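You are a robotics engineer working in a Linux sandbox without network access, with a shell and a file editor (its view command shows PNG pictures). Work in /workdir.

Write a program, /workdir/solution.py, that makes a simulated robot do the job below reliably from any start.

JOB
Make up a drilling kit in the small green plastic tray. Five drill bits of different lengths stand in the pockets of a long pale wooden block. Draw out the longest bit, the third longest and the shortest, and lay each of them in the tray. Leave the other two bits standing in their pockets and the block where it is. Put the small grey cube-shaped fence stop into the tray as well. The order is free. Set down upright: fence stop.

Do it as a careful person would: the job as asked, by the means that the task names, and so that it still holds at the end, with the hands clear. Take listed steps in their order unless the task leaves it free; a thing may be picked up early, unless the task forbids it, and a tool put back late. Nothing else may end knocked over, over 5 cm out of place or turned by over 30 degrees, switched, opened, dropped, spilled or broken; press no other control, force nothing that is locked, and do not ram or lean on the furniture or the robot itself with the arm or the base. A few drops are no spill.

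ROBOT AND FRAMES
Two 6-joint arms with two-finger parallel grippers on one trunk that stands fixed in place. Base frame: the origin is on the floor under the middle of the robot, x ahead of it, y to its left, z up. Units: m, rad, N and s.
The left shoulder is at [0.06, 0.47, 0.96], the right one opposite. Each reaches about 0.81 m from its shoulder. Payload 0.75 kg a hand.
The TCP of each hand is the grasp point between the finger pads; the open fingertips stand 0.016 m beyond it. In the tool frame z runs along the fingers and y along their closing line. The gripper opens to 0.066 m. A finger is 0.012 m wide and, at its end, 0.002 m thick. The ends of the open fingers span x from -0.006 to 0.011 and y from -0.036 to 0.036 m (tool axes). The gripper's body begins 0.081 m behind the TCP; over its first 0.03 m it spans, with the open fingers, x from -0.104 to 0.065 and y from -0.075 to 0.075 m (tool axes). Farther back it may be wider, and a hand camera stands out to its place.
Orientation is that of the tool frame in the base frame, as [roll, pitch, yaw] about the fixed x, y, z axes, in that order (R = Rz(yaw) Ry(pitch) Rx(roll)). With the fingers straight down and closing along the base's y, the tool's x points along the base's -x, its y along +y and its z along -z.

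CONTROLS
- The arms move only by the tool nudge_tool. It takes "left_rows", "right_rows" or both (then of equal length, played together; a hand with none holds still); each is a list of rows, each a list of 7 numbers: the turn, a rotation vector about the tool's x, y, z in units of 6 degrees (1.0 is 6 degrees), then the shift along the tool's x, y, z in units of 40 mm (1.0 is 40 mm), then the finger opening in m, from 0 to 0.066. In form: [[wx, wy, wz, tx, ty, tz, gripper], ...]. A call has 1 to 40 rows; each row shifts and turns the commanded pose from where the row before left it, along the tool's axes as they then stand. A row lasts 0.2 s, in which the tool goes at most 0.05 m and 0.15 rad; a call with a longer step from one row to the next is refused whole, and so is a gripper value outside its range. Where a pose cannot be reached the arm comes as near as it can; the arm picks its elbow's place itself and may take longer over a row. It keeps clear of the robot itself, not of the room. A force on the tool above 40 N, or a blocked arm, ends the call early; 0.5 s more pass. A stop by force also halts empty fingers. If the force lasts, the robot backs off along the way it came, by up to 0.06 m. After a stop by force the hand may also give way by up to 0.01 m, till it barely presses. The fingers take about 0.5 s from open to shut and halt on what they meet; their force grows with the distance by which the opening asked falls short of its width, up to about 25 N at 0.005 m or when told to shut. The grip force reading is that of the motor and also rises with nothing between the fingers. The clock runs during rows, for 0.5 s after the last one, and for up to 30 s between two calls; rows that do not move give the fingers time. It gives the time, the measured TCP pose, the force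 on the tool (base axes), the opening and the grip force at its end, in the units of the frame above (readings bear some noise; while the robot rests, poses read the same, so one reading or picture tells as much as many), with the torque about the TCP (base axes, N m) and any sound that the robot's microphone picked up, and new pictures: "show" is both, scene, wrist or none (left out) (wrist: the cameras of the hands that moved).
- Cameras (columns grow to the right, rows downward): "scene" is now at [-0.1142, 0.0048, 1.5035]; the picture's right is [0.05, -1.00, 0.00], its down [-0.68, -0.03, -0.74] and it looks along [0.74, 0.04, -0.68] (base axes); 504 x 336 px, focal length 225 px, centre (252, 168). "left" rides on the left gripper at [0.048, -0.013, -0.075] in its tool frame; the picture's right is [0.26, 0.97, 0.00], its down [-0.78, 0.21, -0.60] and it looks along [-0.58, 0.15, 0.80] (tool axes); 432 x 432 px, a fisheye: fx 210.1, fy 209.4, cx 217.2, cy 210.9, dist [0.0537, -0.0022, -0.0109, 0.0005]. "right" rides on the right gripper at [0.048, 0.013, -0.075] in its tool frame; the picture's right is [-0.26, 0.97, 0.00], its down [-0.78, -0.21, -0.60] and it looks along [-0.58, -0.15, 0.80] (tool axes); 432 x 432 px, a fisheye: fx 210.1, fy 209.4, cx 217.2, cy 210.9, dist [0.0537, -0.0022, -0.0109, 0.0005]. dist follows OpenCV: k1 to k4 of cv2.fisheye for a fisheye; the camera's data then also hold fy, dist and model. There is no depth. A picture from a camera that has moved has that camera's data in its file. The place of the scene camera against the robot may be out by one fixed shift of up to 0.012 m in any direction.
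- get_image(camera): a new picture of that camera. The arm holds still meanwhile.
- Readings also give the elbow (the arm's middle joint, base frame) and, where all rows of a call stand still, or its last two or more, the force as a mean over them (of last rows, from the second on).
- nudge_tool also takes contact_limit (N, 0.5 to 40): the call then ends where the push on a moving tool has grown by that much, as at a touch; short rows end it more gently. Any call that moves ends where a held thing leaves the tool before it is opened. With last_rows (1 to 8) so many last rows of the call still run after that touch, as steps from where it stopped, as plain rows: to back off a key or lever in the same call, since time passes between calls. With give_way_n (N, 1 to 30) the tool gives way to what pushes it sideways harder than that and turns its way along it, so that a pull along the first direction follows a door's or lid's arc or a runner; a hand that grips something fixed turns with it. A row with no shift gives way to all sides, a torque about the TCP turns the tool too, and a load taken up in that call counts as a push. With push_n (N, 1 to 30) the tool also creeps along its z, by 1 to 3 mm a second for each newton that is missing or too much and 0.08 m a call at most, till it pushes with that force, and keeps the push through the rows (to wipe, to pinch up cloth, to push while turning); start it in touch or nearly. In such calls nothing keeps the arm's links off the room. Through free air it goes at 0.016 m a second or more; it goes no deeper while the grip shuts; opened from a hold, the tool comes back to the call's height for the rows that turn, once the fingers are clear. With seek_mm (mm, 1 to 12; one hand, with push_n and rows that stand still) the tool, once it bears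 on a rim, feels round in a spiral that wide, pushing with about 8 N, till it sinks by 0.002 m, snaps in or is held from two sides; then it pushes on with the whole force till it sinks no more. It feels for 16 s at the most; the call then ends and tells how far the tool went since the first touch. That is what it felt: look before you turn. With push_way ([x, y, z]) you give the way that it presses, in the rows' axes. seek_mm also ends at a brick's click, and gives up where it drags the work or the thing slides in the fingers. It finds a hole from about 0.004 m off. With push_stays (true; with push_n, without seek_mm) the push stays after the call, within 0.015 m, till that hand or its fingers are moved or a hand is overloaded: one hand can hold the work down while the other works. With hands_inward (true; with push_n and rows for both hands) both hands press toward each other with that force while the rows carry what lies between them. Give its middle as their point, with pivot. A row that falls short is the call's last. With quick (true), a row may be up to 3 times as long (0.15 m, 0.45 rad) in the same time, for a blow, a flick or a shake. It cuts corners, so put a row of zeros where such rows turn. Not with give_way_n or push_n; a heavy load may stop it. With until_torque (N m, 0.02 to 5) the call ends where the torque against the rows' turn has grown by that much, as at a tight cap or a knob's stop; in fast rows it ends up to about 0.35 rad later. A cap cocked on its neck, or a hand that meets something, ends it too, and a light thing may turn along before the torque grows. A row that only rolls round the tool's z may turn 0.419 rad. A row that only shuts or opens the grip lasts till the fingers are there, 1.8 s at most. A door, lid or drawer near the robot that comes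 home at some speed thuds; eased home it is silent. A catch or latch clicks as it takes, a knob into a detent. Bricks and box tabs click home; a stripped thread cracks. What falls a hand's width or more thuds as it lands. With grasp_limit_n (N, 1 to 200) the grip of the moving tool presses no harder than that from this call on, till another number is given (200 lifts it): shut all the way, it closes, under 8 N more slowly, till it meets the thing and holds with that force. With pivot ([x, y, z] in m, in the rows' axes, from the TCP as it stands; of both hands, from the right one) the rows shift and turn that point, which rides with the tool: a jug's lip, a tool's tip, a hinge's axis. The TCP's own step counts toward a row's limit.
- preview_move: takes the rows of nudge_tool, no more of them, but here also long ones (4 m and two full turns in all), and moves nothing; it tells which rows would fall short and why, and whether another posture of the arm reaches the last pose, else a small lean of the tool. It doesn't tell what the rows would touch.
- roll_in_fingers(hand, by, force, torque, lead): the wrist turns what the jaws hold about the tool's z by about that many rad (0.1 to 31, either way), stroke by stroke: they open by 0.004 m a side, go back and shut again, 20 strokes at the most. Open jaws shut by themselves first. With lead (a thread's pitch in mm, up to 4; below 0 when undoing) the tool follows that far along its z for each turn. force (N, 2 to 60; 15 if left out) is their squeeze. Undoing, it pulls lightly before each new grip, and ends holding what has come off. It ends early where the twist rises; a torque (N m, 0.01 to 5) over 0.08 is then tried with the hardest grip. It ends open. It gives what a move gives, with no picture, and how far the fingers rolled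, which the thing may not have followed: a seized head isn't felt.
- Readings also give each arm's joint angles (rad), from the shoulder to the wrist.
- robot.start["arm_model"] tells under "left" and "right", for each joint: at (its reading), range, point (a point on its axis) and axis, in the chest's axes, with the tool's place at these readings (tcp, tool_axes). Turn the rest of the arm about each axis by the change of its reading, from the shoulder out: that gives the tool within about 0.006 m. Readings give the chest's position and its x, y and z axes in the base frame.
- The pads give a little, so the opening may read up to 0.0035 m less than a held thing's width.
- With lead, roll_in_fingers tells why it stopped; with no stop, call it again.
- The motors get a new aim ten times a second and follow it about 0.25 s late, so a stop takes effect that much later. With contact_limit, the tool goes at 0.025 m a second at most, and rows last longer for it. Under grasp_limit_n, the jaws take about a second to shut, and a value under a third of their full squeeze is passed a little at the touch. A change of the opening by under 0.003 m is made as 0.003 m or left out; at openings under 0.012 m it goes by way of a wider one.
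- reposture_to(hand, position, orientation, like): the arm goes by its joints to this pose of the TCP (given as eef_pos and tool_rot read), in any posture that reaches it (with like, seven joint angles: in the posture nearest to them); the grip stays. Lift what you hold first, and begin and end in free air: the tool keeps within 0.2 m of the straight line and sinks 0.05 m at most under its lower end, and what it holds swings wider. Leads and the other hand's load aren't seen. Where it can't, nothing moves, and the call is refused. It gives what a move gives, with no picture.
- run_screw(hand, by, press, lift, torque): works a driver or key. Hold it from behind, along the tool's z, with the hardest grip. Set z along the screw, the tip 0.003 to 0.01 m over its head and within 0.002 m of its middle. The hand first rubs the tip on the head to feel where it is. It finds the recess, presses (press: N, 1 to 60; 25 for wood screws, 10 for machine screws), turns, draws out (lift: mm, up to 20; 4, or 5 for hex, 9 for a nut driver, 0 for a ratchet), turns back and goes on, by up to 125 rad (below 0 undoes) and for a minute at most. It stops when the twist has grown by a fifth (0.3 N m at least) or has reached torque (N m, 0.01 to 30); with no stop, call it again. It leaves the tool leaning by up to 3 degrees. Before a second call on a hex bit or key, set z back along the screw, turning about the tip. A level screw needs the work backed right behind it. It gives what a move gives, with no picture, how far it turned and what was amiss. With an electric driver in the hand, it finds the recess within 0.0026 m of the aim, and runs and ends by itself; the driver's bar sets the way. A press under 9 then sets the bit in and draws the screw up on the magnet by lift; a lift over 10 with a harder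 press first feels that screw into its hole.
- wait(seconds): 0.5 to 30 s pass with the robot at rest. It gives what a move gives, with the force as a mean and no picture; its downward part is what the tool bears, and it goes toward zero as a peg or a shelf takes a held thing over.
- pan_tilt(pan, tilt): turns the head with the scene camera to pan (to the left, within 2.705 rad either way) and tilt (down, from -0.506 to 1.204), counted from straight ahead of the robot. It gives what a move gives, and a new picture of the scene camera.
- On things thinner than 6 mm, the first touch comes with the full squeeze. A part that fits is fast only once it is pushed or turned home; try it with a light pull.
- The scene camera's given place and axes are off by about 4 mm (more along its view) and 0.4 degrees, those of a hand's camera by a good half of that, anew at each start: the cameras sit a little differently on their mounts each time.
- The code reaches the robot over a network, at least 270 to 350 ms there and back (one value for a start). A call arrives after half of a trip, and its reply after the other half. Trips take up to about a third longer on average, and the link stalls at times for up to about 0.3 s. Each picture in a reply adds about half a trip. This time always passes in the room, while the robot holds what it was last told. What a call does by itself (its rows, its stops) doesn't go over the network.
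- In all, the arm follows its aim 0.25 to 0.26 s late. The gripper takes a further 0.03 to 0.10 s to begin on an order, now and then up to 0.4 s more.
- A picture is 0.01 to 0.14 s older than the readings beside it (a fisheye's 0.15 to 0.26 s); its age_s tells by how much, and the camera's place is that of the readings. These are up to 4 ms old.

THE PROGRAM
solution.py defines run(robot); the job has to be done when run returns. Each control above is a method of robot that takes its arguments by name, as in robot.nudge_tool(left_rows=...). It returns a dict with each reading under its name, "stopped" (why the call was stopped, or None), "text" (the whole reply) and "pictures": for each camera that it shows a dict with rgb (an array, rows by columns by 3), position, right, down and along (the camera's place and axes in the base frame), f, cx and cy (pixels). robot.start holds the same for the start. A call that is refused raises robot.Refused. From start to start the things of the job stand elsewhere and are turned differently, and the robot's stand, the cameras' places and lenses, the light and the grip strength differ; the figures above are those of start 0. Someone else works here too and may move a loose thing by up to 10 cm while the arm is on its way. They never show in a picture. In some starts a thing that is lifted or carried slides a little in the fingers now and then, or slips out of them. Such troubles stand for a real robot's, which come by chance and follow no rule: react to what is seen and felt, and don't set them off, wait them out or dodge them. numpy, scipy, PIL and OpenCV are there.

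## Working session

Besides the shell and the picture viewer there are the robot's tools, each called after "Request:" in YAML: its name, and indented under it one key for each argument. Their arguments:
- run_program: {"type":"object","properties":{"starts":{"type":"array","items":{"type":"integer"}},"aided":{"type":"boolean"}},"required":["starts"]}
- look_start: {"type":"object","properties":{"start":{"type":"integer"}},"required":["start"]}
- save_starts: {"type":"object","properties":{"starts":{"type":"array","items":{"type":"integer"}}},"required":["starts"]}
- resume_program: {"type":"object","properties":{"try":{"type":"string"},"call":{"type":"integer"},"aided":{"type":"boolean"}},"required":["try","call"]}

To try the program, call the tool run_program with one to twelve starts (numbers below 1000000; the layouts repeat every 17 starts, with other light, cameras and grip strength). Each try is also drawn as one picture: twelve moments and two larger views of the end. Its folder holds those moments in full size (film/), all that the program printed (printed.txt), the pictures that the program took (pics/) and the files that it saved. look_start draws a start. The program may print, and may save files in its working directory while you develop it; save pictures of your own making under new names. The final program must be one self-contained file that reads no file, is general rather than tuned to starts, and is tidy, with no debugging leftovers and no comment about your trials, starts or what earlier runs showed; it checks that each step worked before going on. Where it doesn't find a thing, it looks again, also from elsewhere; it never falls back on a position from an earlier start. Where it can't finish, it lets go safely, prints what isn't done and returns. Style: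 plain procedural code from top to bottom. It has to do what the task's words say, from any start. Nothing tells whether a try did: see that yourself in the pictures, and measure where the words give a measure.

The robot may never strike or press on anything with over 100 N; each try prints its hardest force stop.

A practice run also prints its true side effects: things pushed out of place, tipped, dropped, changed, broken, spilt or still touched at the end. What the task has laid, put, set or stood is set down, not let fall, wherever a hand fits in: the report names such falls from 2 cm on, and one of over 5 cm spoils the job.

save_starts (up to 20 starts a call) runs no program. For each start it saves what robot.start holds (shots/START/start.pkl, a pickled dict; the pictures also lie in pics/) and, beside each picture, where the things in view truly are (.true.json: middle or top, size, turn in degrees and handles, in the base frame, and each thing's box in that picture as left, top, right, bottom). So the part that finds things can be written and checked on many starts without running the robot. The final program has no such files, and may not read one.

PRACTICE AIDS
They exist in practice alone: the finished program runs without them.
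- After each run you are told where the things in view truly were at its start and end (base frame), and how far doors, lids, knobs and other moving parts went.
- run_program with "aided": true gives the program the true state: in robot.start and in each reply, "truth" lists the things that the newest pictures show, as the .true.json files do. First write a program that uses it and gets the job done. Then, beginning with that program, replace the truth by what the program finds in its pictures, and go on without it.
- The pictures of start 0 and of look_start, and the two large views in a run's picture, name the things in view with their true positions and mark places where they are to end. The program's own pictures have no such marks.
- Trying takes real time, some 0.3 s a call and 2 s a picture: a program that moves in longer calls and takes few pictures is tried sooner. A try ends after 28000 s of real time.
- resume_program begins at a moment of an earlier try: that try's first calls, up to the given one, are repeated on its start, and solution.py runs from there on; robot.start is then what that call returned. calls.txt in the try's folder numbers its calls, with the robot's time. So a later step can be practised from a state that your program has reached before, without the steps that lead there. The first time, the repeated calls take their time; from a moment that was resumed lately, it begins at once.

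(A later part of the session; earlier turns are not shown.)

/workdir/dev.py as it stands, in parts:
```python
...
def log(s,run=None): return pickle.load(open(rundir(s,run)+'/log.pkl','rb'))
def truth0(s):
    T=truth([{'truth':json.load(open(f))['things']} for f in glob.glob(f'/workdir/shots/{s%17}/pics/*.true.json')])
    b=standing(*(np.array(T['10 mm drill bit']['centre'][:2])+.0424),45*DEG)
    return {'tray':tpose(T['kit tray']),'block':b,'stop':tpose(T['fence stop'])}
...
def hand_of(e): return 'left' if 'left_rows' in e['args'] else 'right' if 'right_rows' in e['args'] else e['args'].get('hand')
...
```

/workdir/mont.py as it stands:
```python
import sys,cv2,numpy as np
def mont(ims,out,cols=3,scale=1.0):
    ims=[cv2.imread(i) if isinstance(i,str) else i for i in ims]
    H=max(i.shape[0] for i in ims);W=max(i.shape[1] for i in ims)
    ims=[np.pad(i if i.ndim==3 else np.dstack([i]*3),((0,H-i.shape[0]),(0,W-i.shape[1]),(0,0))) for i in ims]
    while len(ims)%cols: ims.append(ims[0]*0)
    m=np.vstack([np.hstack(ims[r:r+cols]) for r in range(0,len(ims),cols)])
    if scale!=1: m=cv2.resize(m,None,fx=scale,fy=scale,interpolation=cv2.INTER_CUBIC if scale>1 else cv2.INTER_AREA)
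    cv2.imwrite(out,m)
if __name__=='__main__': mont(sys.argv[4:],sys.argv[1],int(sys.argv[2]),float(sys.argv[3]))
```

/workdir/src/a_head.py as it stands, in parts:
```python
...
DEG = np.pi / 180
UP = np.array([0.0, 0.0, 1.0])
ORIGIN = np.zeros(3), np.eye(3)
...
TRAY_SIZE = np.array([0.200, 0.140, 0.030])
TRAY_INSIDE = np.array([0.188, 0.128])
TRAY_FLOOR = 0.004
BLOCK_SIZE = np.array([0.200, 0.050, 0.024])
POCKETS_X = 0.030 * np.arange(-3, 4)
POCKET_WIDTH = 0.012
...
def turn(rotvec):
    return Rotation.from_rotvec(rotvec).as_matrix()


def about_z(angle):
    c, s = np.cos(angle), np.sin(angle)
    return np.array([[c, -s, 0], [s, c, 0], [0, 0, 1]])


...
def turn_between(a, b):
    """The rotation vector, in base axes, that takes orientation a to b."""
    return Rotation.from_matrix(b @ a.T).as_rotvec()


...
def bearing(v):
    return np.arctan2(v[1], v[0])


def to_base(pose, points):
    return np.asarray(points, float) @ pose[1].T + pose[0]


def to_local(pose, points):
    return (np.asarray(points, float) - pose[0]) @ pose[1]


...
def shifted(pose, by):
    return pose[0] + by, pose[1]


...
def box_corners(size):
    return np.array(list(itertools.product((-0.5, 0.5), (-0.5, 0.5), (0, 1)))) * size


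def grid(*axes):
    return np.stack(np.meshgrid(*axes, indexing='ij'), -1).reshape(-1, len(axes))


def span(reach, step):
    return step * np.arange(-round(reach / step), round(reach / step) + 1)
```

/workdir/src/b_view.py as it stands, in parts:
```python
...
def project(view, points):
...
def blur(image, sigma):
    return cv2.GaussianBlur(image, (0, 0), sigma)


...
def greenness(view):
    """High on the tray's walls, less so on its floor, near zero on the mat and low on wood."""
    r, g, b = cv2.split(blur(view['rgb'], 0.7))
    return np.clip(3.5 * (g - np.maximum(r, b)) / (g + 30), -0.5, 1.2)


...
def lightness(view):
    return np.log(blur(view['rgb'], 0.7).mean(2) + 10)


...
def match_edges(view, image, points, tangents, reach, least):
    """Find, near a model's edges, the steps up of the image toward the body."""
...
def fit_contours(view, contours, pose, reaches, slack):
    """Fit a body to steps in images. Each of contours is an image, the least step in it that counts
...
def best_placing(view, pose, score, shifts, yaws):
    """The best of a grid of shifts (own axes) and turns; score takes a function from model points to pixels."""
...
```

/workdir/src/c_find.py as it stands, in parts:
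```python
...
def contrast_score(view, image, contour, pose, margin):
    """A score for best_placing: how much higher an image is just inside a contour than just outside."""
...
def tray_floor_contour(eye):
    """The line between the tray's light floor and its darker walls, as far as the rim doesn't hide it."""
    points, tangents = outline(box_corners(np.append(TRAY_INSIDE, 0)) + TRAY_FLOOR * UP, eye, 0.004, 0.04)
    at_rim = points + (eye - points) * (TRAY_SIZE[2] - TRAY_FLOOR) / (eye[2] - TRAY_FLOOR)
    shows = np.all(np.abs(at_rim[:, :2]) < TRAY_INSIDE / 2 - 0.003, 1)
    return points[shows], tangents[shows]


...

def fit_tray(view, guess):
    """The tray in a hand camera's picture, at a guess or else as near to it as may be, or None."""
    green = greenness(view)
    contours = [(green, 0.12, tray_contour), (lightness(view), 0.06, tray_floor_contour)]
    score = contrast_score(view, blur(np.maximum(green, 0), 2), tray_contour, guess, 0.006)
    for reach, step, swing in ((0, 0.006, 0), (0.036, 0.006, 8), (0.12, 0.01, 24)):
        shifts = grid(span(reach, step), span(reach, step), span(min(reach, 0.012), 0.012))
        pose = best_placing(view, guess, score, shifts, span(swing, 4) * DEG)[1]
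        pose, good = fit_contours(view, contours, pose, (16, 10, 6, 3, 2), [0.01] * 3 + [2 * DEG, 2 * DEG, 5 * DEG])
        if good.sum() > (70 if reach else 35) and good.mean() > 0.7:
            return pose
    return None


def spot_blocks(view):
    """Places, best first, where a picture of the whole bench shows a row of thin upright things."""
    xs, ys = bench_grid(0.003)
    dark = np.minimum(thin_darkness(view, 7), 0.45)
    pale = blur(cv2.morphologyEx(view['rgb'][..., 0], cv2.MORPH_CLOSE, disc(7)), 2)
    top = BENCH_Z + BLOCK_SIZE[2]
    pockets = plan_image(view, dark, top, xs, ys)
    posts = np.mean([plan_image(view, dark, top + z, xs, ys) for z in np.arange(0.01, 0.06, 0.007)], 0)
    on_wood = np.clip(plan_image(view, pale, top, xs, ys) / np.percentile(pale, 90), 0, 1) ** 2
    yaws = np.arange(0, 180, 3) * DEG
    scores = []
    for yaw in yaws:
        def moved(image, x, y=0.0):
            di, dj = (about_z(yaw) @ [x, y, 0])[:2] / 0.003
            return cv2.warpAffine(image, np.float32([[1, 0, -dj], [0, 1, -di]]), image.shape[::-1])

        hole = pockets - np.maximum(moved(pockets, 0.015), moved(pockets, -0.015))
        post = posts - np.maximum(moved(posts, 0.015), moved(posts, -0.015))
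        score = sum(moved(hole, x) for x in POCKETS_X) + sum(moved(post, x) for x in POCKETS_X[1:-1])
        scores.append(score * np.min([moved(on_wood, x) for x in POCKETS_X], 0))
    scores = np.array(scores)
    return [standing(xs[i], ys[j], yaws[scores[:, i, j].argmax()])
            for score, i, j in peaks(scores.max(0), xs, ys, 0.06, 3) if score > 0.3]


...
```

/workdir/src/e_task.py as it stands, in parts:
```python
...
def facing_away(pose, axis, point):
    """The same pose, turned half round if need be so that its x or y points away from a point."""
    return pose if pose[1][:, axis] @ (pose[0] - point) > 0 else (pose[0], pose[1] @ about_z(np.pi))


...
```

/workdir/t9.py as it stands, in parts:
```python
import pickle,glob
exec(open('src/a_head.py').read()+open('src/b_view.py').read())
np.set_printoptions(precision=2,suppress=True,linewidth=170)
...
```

View /workdir/my/m.png

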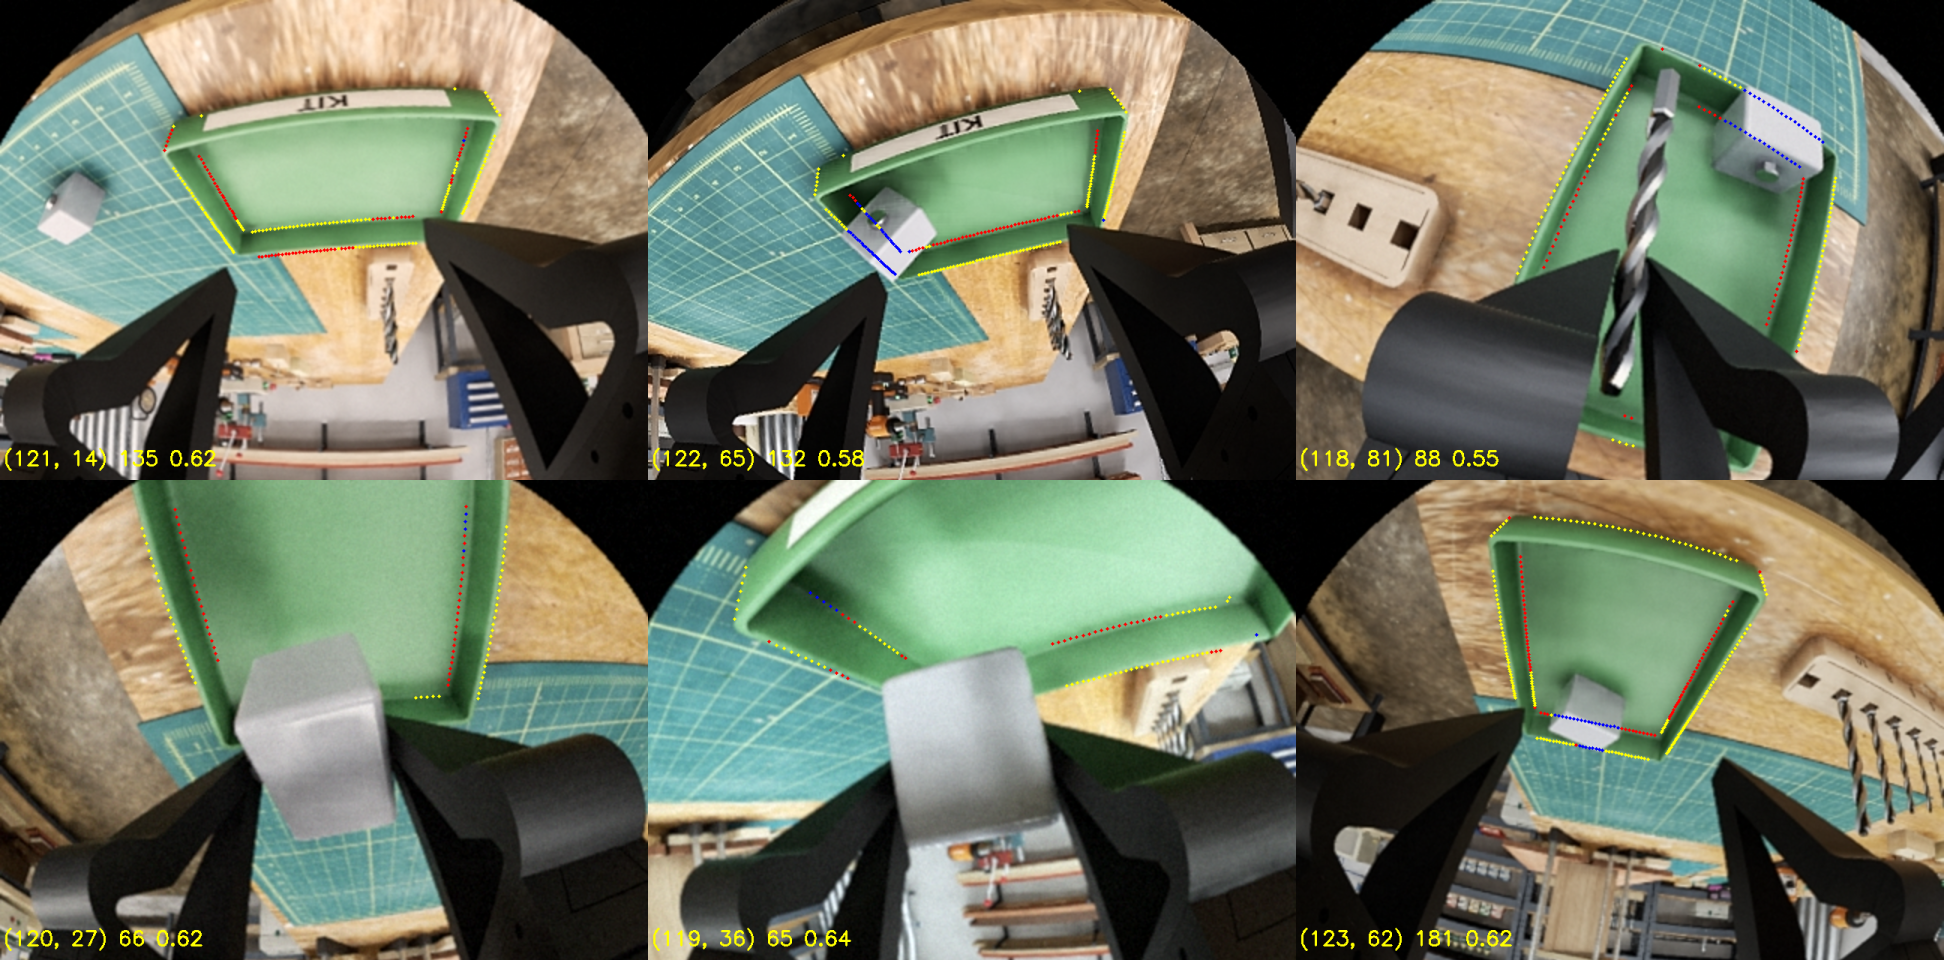

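```bash
cd /workdir && cat > t39.py <<'EOF'
from dev import *
import dev
from scipy.optimize import least_squares
V=[o for o in pickle.load(open('my/trayviews.pkl','rb')) if o['old'] is not None and o['w'] in('find_tray','put_down') and not(o['s'] in (104,115,122) and o['i']>170) and not (o['load'] and o['load']['size'][2]>.03)][::2]
D=[]
for o in V:
    v=o['v']; cs=[(greenness(v),.12,tray_contour),(lightness(v),.06,tray_floor_contour)]
    p,g=fit_contours(v,cs,o['old'],(6,3,2),[0.01] * 3 + [2 * DEG, 2 * DEG, 5 * DEG]); parts=[]
    for k,(im,least,con) in enumerate(cs):
        P,Tn=con(to_local(p,v['pose'][0])); f,n,w=match_edges(v,im,to_base(p,P),Tn@p[1].T,5,least); m=w>.9
        parts.append((k,P[m],f[m],n[m]))
    D.append((v,p,parts))
def res(x,v,p,parts,th):
    pose=(p[0]+x[:3],turn(x[3:])@p[1]); out=[]
    for k,P,f,n in parts:
        Q=P*(th[:3]/TRAY_SIZE) if k==0 else P*[th[3]/TRAY_INSIDE[0],th[4]/TRAY_INSIDE[1],th[5]/TRAY_FLOOR]
        out.append(((project(v,to_base(pose,Q))-f)*n).sum(1))
    return np.concatenate(out)
th=np.array([*TRAY_SIZE,*TRAY_INSIDE,TRAY_FLOOR]); X=np.zeros((len(D),6))
for it in range(6):
    A=np.zeros((6,6)); b=np.zeros(6); good=[]
    for j,(v,p,parts) in enumerate(D):
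        for _ in range(2):
            r=res(X[j],v,p,parts,th); w=1/(1+(r/1.2)**2)**2
            J=np.stack([(res(X[j]+d,v,p,parts,th)-r)/1e-6 for d in np.eye(6)*1e-6],1); H=J.T*w@J+np.eye(6)*100
            X[j]-=np.linalg.solve(H,J.T@(w*r))
        r=res(X[j],v,p,parts,th); K=np.stack([(res(X[j],v,p,parts,th+d)-r)/1e-6 for d in np.eye(6)*1e-6],1)
        K=K-J@np.linalg.solve(H,J.T*w@K); A+=K.T*w@K; b+=K.T@(w*r); good.append((np.abs(r)<1.3).mean())
    A[0,0]+=1e14
    th=th-np.linalg.solve(A,b); print(th*1000,np.mean(good).round(3))
EOF
python3 t39.py
```

```text
[200.  139.4  30.9 187.2 128.4   7.8] 0.696
[200.  139.3  31.2 188.1 128.9   8.5] 0.913
[200.  139.4  31.3 188.9 129.2   8.7] 0.927
[200.  139.5  31.4 189.5 129.4   8.7] 0.933
[200.  139.6  31.5 189.9 129.4   8.8] 0.937
[200.  139.6  31.5 190.1 129.5   8.8] 0.938
```

```bash
cd /workdir && sed -i 's/A\[0,0\]+=1e14/A[:3,:3]+=np.eye(3)*1e14/' t39.py && python3 t39.py | tail -1
```

```text
[200.  140.   30.  190.1 129.7   7.4] 0.934
```

```bash
cd /workdir && python3 - <<'EOF'
p='src/c_find.py'; s=open(p).read()
s=s.replace("box_corners(np.append(TRAY_INSIDE, 0)) + TRAY_FLOOR * UP, eye","box_corners(np.append(TRAY_INSIDE + 0.002, 0)) + TRAY_SEAM * UP, eye")
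s=s.replace("(TRAY_SIZE[2] - TRAY_FLOOR) / (eye[2] - TRAY_FLOOR)","(TRAY_SIZE[2] - TRAY_SEAM) / (eye[2] - TRAY_SEAM)")
s=s.replace("The line between the tray's light floor","The seam between the tray's light floor")
s=s.replace("tray_floor_contour","tray_seam")
open(p,'w').write(s)
p='src/a_head.py'; s=open(p).read()
s=s.replace("TRAY_FLOOR = 0.004\n","TRAY_FLOOR = 0.004\nTRAY_SEAM = 0.0074\n")
open(p,'w').write(s)
EOF
cat > t37.py <<'EOF'
from dev import *
import dev
V=[o for o in pickle.load(open('my/trayviews.pkl','rb')) if not(o['s'] in (104,115,122,127) and o['i']>100)]
_r=refine; R=[]
def r(*a):
    o=_r(*a); R.append((o[0],int(o[1].sum()),round(float(o[1].mean()),2) if len(o[1]) else 0)); return o
dev.refine=r
rng=np.random.default_rng(0); st={}
for o in V:
    g=o['guess'] or facing_away(shifted(o['T'],rng.normal(0,.008,3)*[1,1,0]),0,np.zeros(3))
    R.clear(); p=fit_tray(o['v'],g)
    kind=o['w']+('' if not o['load'] else ' stop' if o['load']['size'][2]>.03 else ' bit')
    def d(a,b): return 'None' if a is None or b is None else f'{to_local(b,a[0])*1000}{turn_between(b[1],a[1])/DEG}'
    st.setdefault(kind,[]).append(R[-1][1:])
    if p is None or len(R)>1 or kind=='put_down stop': print(o['s'],o['i'],kind,[x[1:] for x in R],'new-prior',d(p,o['guess']))
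    if p is not None:
        for k in range(2):
            a=rng.uniform(0,7); dist=rng.uniform(.015,.03) if k==0 else rng.uniform(.05,.1)
            R.clear(); q=fit_tray(o['v'],(p[0]+dist*np.array([np.cos(a),np.sin(a),0]),about_z(rng.normal(0,3)*DEG)@p[1]))
            for x in R:
                if np.linalg.norm(x[0][0]-p[0])>.008: st.setdefault('wrong '+kind,[]).append(x[1:])
            if q is None or np.linalg.norm(q[0]-p[0])>.008: print('   perturbed',o['s'],o['i'],kind,round(dist,3),[x[1:] for x in R],d(q,p))
for k,x in st.items(): print(k,len(x),'n',np.percentile(np.array(x)[:,0],[0,10,50,90,100]),'share',np.percentile(np.array(x)[:,1],[0,10,50,90,100])*100)
EOF
python3 t37.py
```

```text
102 49 put_down stop [(90, 0.99)] new-prior [-4.  -0.4 -0. ][ 0.3 -0.4  1. ]
   perturbed 102 49 put_down stop 0.027 [(65, 0.74)] [15.1  5.3 -0.4][0.2 3.  5.3]
   perturbed 102 121 put_down bit 0.067 [(63, 0.41), (169, 0.8)] [ 2.6 -4.1 -6.4][-0.9 -3.9  2.5]
104 20 put_down stop [(78, 1.0)] new-prior [ 1.9 -8.8 -0.6][1.  1.2 1.4]
   perturbed 104 20 put_down stop 0.029 [(68, 0.94)] [-13.1  -1.2   1.8][-0.3  0.9  0.7]
   perturbed 104 20 put_down stop 0.097 [(8, 0.14), (14, 0.26), (57, 0.8)] None
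   perturbed 115 8 find_tray 0.053 [(172, 0.77)] [ 5.6 15.5 -6. ][-1.8  2.7  0. ]
115 25 put_down stop [(76, 0.89)] new-prior [ -9.  -12.6   4.3][ 0.5 -0.   0.3]
   perturbed 115 25 put_down stop 0.028 [(69, 0.8)] [-19.7   1.3   0.3][-0.5  0.9  0.7]
   perturbed 115 25 put_down stop 0.064 [(16, 0.22), (64, 0.71), (84, 0.99)] [10.5  0.2  0.3][-0.   0.5  0.6]
   perturbed 115 92 find_tray 0.053 [(211, 0.74)] [14.6  0.3 -2. ][2.  2.6 0.6]
   perturbed 118 21 find_stop 0.029 [(118, 0.83)] [ 8.8 -4.9  4.2][1.4 1.3 2.1]
118 34 put_down stop [(104, 0.99)] new-prior [-11.3  -9.5   6.6][1.5 1.4 1. ]
   perturbed 118 34 put_down stop 0.025 [(13, 0.12), (111, 0.95)] [25.1 -0.1 -0. ][ 0.6  0.1 -0.1]
   perturbed 118 34 put_down stop 0.07 [(20, 0.29), (15, 0.16), (111, 0.95)] [46.7 -0.2 -0.3][ 0.7  0.2 -0.2]
118 44 find_stop [(144, 0.7), (169, 0.82)] new-prior [-18.5   7.4  -1.1][-3.2 -1.4 -0.6]
   perturbed 118 81 put_down bit 0.079 [(19, 0.11), (50, 0.24), (139, 0.67)] None
119 36 put_down stop [(97, 0.96)] new-prior [-5.2 -1.   1.5][ 1.7 -0.8  1.5]
   perturbed 119 36 put_down stop 0.066 [(56, 0.54), (72, 0.73)] [-7.  -2.6  3.7][-0.8  2.3  3.2]
   perturbed 119 48 find_stop 0.022 [(168, 0.75)] [ 14.  -16.4  13.9][-0.8  3.8  2.4]
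   perturbed 119 54 find_tray 0.027 [(222, 0.77)] [14.   0.2 -2.5][0.6 2.8 0.2]
   perturbed 119 54 find_tray 0.061 [(206, 0.71)] [15.2  0.3 -2.9][0.5 3.  0.5]
   perturbed 119 90 find_tray 0.099 [(142, 0.49), (226, 0.76)] [15.2  0.1 -2.4][ 0.   3.1 -0.1]
   perturbed 119 162 find_tray 0.091 [(33, 0.21), (216, 0.74)] [14.7  0.2 -2.2][0.2 3.  0. ]
120 27 put_down stop [(104, 0.99)] new-prior [-1.3 -3.9 -2.6][ 0.8 -0.9  0.4]
   perturbed 120 27 put_down stop 0.079 [(8, 0.09), (40, 0.42), (105, 0.95)] [60.8 -0.1 -0.1][ 0.3 -0.2 -0. ]
   perturbed 120 39 find_stop 0.078 [(60, 0.31), (123, 0.59), (169, 0.82)] [-5.8  5.2 -4.8][ 0.4 -2.  -2.5]
121 33 put_down stop [(70, 0.99)] new-prior [ 0.3 -6.4 -1.9][0.5 0.7 0.9]
   perturbed 121 33 put_down stop 0.076 [(55, 0.82)] [-77.1  -1.8   0.8][ 0.6 -0.2  0.3]
   perturbed 121 109 put_down bit 0.059 [(179, 0.7)] [45.5  0.6 -0.1][-0.8  1.5  0.5]
122 14 find_tray [(150, 0.67), (227, 0.99)] new-prior None
   perturbed 122 19 find_stop 0.025 [(113, 0.93)] [20.  -4.3  2. ][1.5 0.7 2.7]
   perturbed 122 19 find_stop 0.084 [(30, 0.23), (114, 0.97)] [-2.  13.4 -6.8][-0.8  1.1  0.4]
122 28 put_down stop [(104, 0.98)] new-prior [ 0.9 -6.4  0.8][ 0.5 -0.   0.8]
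   perturbed 123 30 find_stop 0.081 [(11, 0.08), (126, 0.97)] [  0.1 -11.5   5.6][ 0.4 -0.6  0.1]
123 45 put_down stop [(94, 0.92)] new-prior [ 3.4 -5.3 -5.9][ 0.7 -2.  -0.6]
   perturbed 123 85 put_down bit 0.075 [(140, 0.7)] [45.8 -0.1 -1.8][-1.1  1.7  0.2]
125 14 find_tray [(110, 0.47), (236, 1.0)] new-prior None
   perturbed 125 14 find_tray 0.064 [(112, 0.48), (169, 0.72)] [ 10.9 -10.1  10.4][-3.   2.6 -1. ]
125 29 put_down stop [(108, 0.93)] new-prior [-3.4 -1.   1.5][ 2.1 -1.3  0.3]
   perturbed 125 29 put_down stop 0.057 [(24, 0.17), (71, 0.74)] [-1.   6.7 -8.5][-0.4  0.7  0.2]
   perturbed 125 39 find_stop 0.051 [(106, 0.47), (157, 0.72)] [ 16.3 -16.6  13.5][-0.3  4.4  3.7]
   perturbed 125 70 put_down bit 0.079 [(53, 0.27), (37, 0.21), (121, 0.68)] None
126 43 put_down stop [(89, 0.98)] new-prior [-2.  -4.8 -2.4][ 1.5 -0.   1.3]
   perturbed 126 58 find_tray 0.056 [(213, 0.74)] [13.   0.3 -2.1][-0.6  2.9  0.2]
   perturbed 127 72 find_tray 0.087 [(60, 0.43), (99, 0.52), (144, 0.7)] [ 13.7 -19.4  14.6][1.  0.5 1.5]
   perturbed 128 14 find_tray 0.086 [(51, 0.22), (191, 0.87)] [ 11.7 -14.7  12.7][-2.6  2.8 -1. ]
128 31 put_down stop [(107, 0.93)] new-prior [ 0.3 -1.4 -1.8][ 1.8 -2.  -0.4]
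   perturbed 128 98 put_down bit 0.095 [(57, 0.23), (191, 0.72)] [44.6  0.4 -0.7][-0.8  1.7  0.1]
129 33 put_down stop [(98, 0.98)] new-prior [ 0.3 -2.4 -0.8][ 0.6 -1.6 -0.6]
   perturbed 129 33 put_down stop 0.024 [(94, 0.95)] [-12.5  -0.1  -0.2][ 0.1 -0.4  0. ]
   perturbed 129 33 put_down stop 0.094 [(20, 0.29), (45, 0.58), (98, 0.92)] [80.5 -0.1 -0.2][ 0.3 -0.3  0. ]
   perturbed 129 109 put_down bit 0.076 [(17, 0.12), (144, 0.74)] [-13.2  -0.    0.1][-0. -0. -0.]
130 32 put_down stop [(85, 0.97)] new-prior [-17.7   0.9   4.1][ 2.6 -0.4  2.3]
   perturbed 130 72 put_down bit 0.068 [(42, 0.16), (175, 0.75)] [45.4 -0.1 -2.2][-1.5  2.   0.1]
   perturbed 130 81 find_tray 0.056 [(225, 0.75)] [16.4  0.1 -2.5][-1.   3.6  0.1]
find_tray 78 n [155.  182.7 252.5 267.3 283. ] share [ 73.  86.  89.  99. 100.]
wrong find_tray 124 n [  4.   39.6  81.5 166.3 226. ] share [ 4. 21. 39. 68. 87.]
put_down stop 14 n [ 70.   76.6  95.5 106.1 108. ] share [ 89.   92.3  98.   99.  100. ]
wrong put_down stop 37 n [  5.   12.6  47.   95.6 111. ] share [ 5.  13.2 54.  95.  99. ]
find_stop 17 n [ 96.  110.2 194.  212.2 221. ] share [ 71.   86.8  96.   99.4 100. ]
wrong find_stop 34 n [ 11.   30.   89.5 139.3 169. ] share [ 8.  20.9 49.5 82.7 97. ]
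put_down bit 33 n [121.  136.2 183.  196.  204. ] share [75. 83. 89. 91. 92.]
wrong put_down bit 67 n [ 17.  25.  59. 148. 191.] share [11. 18. 36. 70. 80.]
put_bit 6 n [167.  173.  185.5 197.5 202. ] share [82.  82.5 85.  91.  92. ]
wrong put_bit 12 n [ 20.   30.5  52.   73.9 115. ] share [12.  19.3 25.5 39.7 62. ]
```

```bash
cd /workdir && python3 - <<'EOF'
p='src/c_find.py'; s=open(p).read()
a=s.index('def fit_tray'); b=s.index('def spot_blocks')
s=s[:a]+'''def fit_tray(view, guess, *reaches):
    """The tray in a hand camera's picture, at a guess or else within one of some reaches of it, or None."""
    green = greenness(view)
    contours = [(green, 0.12, tray_contour), (lightness(view), 0.06, tray_seam)]
    score = contrast_score(view, blur(np.maximum(green, 0), 2), tray_contour, guess, 0.006)

    def fit(pose):
        return fit_contours(view, contours, pose, (16, 10, 6, 3, 2), [0.01, 0.01, 0.005, 2 * DEG, 2 * DEG, 5 * DEG])

    fits = [fit(guess)]
    for reach in reaches:
        if fits[-1][1].sum() < 150 or fits[-1][1].mean() < 0.9:
            shifts = grid(span(reach, reach / 12), span(reach, reach / 12), span(0.012, 0.012))
            fits.append(fit(fit(best_placing(view, guess, score, shifts, span(200 * reach, 4) * DEG)[1])[0]))
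    pose, good = max(fits, key=lambda fit: 2 * fit[1].sum() - len(fit[1]))
    return pose if good.sum() > 50 and good.mean() > 0.7 else None


'''+s[b:]
open(p,'w').write(s)
EOF
cat > t37.py <<'EOF'
from dev import *
import dev
V=[o for o in pickle.load(open('my/trayviews.pkl','rb')) if not(o['s'] in (104,115,122,127) and o['i']>100)]
_r=refine; R=[]
def r(*a):
    o=_r(*a); R.append((o[0],int(o[1].sum()),round(float(o[1].mean()),2) if len(o[1]) else 0)); return o
dev.refine=r
rng=np.random.default_rng(0); st={}
for o in V:
    g=o['guess'] or facing_away(shifted(o['T'],rng.normal(0,.008,3)*[1,1,0]),0,np.zeros(3))
    reaches=(.036,.12) if o['w']=='find_tray' else (.024,) if o['w']=='find_stop' else ()
    R.clear(); p=fit_tray(o['v'],g,*reaches)
    kind=o['w']+('' if not o['load'] else ' stop' if o['load']['size'][2]>.03 else ' bit')
    def d(a,b): return 'None' if a is None or b is None else f'{to_local(b,a[0])*1000}{turn_between(b[1],a[1])/DEG}'
    st.setdefault(kind,[]).append(R[-1][1:])
    if p is None or kind=='find_stop': print(o['s'],o['i'],kind,[x[1:] for x in R],'new-prior',d(p,o['guess']))
    if p is not None and o['w']=='find_tray':
        for k in range(2):
            a=rng.uniform(0,7); dist=rng.uniform(.015,.03) if k==0 else rng.uniform(.05,.1)
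            R.clear(); q=fit_tray(o['v'],(p[0]+dist*np.array([np.cos(a),np.sin(a),0]),about_z(rng.normal(0,3)*DEG)@p[1]),*reaches)
            if q is None or np.linalg.norm(q[0]-p[0])>.005: print('   perturbed',o['s'],o['i'],kind,round(dist,3),[x[1:] for x in R],d(q,p))
for k,x in st.items(): print(k,len(x),'n',np.percentile(np.array(x)[:,0],[0,10,50,90,100]),'share',np.percentile(np.array(x)[:,1],[0,10,50,90,100])*100)
EOF
time python3 t37.py
```

```text
Still running in the background as job /tmp/bash_jobs.1000/053221afbb8e (pid 4465).
```

```bash
cat /tmp/bash_jobs.1000/053221afbb8e/stdout /tmp/bash_jobs.1000/053221afbb8e/stderr | cut -c1-220 | tail -50
```

```text
102 59 find_stop [(205, 0.96)] new-prior [ 6.7  1.3 -1.4][-0.8  0.3 -0.7]
115 13 find_stop [(114, 0.97), (119, 0.99), (115, 0.97)] new-prior [ 4.7  1.5 -1.3][-0.4  0.1  0.3]
118 13 find_stop [(96, 0.99), (99, 1.0), (98, 1.0)] new-prior [ 6.9 -5.1 -1.7][-1.1  0.3 -0.2]
118 21 find_stop [(106, 0.99), (109, 1.0), (106, 0.99)] new-prior [ 0.1 -5.1  5. ][-1.3  0.9 -0.1]
118 44 find_stop [(145, 0.7), (169, 0.82), (167, 0.81)] new-prior [-18.8   7.9  -0.9][-3.9 -1.4 -1. ]
119 48 find_stop [(221, 0.97)] new-prior [ 6.8  1.6 -3.7][-1.2 -0.  -1.3]
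120 39 find_stop [(143, 0.7), (170, 0.83), (169, 0.82)] new-prior [-25.4   0.1   1.6][-0.5  0.   3.4]
121 45 find_stop [(206, 0.97)] new-prior [-1.  -0.8  2.5][0.3 0.3 0.9]
122 19 find_stop [(113, 1.0), (114, 0.99), (114, 1.0)] new-prior [-1.3  1.2 -1.5][-0.  -0.7 -0.5]
123 19 find_stop [(129, 0.96), (130, 0.97), (129, 0.96)] new-prior [2.6 1.5 2. ][-0.3  0.2  0.1]
123 30 find_stop [(129, 0.98), (129, 0.98), (129, 0.98)] new-prior [ 0.5 -1.5  1.4][-0.7  0.5  0.1]
123 56 find_stop [(211, 0.94)] new-prior [ 0.1 -2.7 -1.5][-1.5  1.4  0.5]
125 39 find_stop [(206, 0.92)] new-prior [ 3.7  0.4 -2.7][-1.6 -0.2 -1.1]
126 52 find_stop [(199, 0.9)] new-prior [ 1.1  0.4 -1.8][-0.4  1.   0.8]
128 44 find_stop [(195, 0.92)] new-prior [1.7 1.8 0.5][-0.4  0.6 -0.2]
129 46 find_stop [(194, 0.95)] new-prior [-16.8  -5.2   1.4][ 0.5 -0.   3.7]
130 42 find_stop [(214, 0.94)] new-prior [18.4 -3.4 -5.1][-1.   0.8  1.1]
find_tray 78 n [155.  186.  252.5 266.6 284. ] share [ 73.  86.  89.  99. 100.]
put_down stop 14 n [ 70.   76.3  89.  104.7 108. ] share [ 89.   92.3  97.5  99.7 100. ]
find_stop 17 n [ 98.  110.8 194.  212.2 221. ] share [ 81.   86.8  96.   99.4 100. ]
put_down bit 33 n [121.  136.2 183.  196.  204. ] share [75. 83. 89. 91. 92.]
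put_bit 6 n [167.  172.5 185.5 197.5 202. ] share [82.  82.5 85.  91.  92. ]

real	11m33.734s
user	10m48.092s
sys	0m44.950s
```

```bash
cd /workdir && cat > t40.py <<'EOF'
from dev import *
st={}
for s in (119,120,121,123,125,126,128,129,130):
    L=log(s,'008')
    for e in L:
        h=hand_of(e)
        if not h: continue
        w=[x.split(':')[0] for x in e['where'] if x.split(':')[0] in ('find_tray','find_stop','find_block','pick_stop','put_down','draw_bit','put_stop','put_bit','park_both')]
        k=(h,w[0],w[-1]) if w else (h,)
        st.setdefault(k,[]).append((e['reply'][h+'_joint angles'][3]/DEG,np.linalg.norm(e['reply'][h+'_ft_force'])))
for k,x in sorted(st.items()):
    x=np.array(x); print(k,len(x),'elbow',np.percentile(x[:,0],[0,10,50]),'force',np.percentile(x[:,1],[50,90,100]))
EOF
python3 t40.py
```

```text
('left', 'find_block', 'find_block') 90 elbow [43.1 74.2 89.8] force [13.4 20.8 29.9]
('left', 'park_both', 'park_both') 9 elbow [108.8 109.1 109.3] force [12.7 13.6 14.2]
('left', 'put_bit', 'draw_bit') 445 elbow [49.  66.5 84.1] force [13.6 21.1 31.1]
('left', 'put_bit', 'find_block') 140 elbow [33.5 70.8 88.5] force [16.4 21.7 32.6]
('left', 'put_bit', 'find_tray') 171 elbow [31.3 55.7 79.1] force [19.4 26.2 35.1]
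('left', 'put_bit', 'put_down') 181 elbow [30.7 42.4 76.4] force [ 7.9 23.7 36. ]
('left', 'put_stop', 'find_stop') 9 elbow [108.9 108.9 109.1] force [12.6 13.4 14. ]
('right', 'find_block', 'find_block') 9 elbow [109.  109.1 109.2] force [12.3 14.1 14.7]
('right', 'put_bit', 'find_tray') 18 elbow [ 83.3  90.8 107.8] force [10.3 12.8 13.2]
('right', 'put_stop', 'find_stop') 100 elbow [31.7 58.6 94. ] force [ 8.8 21.3 32.8]
('right', 'put_stop', 'find_tray') 36 elbow [ 85.9  93.5 107.2] force [ 7.  13.7 17.5]
('right', 'put_stop', 'pick_stop') 107 elbow [29.6 34.2 45.3] force [20.9 32.3 39.6]
('right', 'put_stop', 'put_down') 78 elbow [33.6 42.6 69.9] force [10.  24.9 32.6]
```

```bash
cd /workdir && cat > t41.py <<'EOF'
from dev import *
for s in (119,121,123,125,126,128,130):
    L=log(s,'008'); out=[]
    for i,e in enumerate(L,1):
        h=hand_of(e)
        if h=='left' and e['reply'][h+'_joint angles'][3]/DEG<46: out.append(f"{i}:{'>'.join(x for x in e['where'][2:4])}:{e['reply'][h+'_joint angles'][3]/DEG:.0f}")
    print(s,to_local(ORIGIN,truth0(s)['tray'][0])*1000,' '.join(out[:14]))
EOF
python3 t41.py; python3 - <<'EOF'
import sys; sys.path.insert(0,'/workdir')
from dev import *
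for s in range(17):
    T=truth0(s); print(s,T['tray'][0][:2]*1000,round(bearing(T['tray'][1][:,0])/DEG),T['block'][0][:2]*1000,T['stop'][0][:2]*1000,to_local(T['tray'],T['stop'][0])[:2]*1000)
EOF
```

```text
119 [424. -99. 861.] 
121 [495. -28. 861.] 
123 [495. -28. 861.] 
125 [389. -63. 861.] 
126 [459. -63. 861.] 
128 [389. -63. 861.] 
130 [424. -99. 861.] 
0 [424. -99.] -45 [544.4  92.4] [ 711. -198.] [272.9 132.9]
1 [424. -99.] -45 [544.4  92.4] [ 555. -269.] [212.8 -27.6]
2 [495. -28.] -45 [615.4 162.4] [ 627. -211.] [222.7 -36.1]
3 [424. -28.] -45 [544.4 162.4] [ 530. -159.] [167.6 -17.7]
4 [495. -28.] -45 [615.4 162.4] [ 582. -165.] [158.4 -35.4]
5 [424. -99.] -45 [544.4  92.4] [ 583. -305.] [258.1 -33.2]
6 [389. -63.] -45 [509.4 127.4] [ 535. -165.] [175.4  31.1]
7 [459. -63.] -45 [579.4 127.4] [ 608. -221.] [217.1  -6.4]
8 [ 459. -134.] -45 [579.4  56.4] [ 658. -178.] [171.8 109.6]
9 [389. -63.] -45 [509.4 127.4] [ 475. -226.] [176.1 -54.4]
10 [495. -99.] -45 [615.4  92.4] [ 593. -247.] [173.9 -35.4]
11 [424. -99.] -45 [544.4  92.4] [ 664. -124.] [187.4 152. ]
12 [ 389. -134.] -45 [509.4  56.4] [ 670. -139.] [202.2 195.2]
13 [530. -63.] -45 [650.4 127.4] [ 660. -146.] [150.6  33.2]
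14 [495. -99.] -45 [615.4  92.4] [ 614. -201.] [156.3  12. ]
15 [424. -28.] -45 [544.4 162.4] [ 575. -131.] [179.6  33.9]
16 [495. -99.] -45 [615.4  92.4] [ 635. -158.] [140.7  57.3]
```

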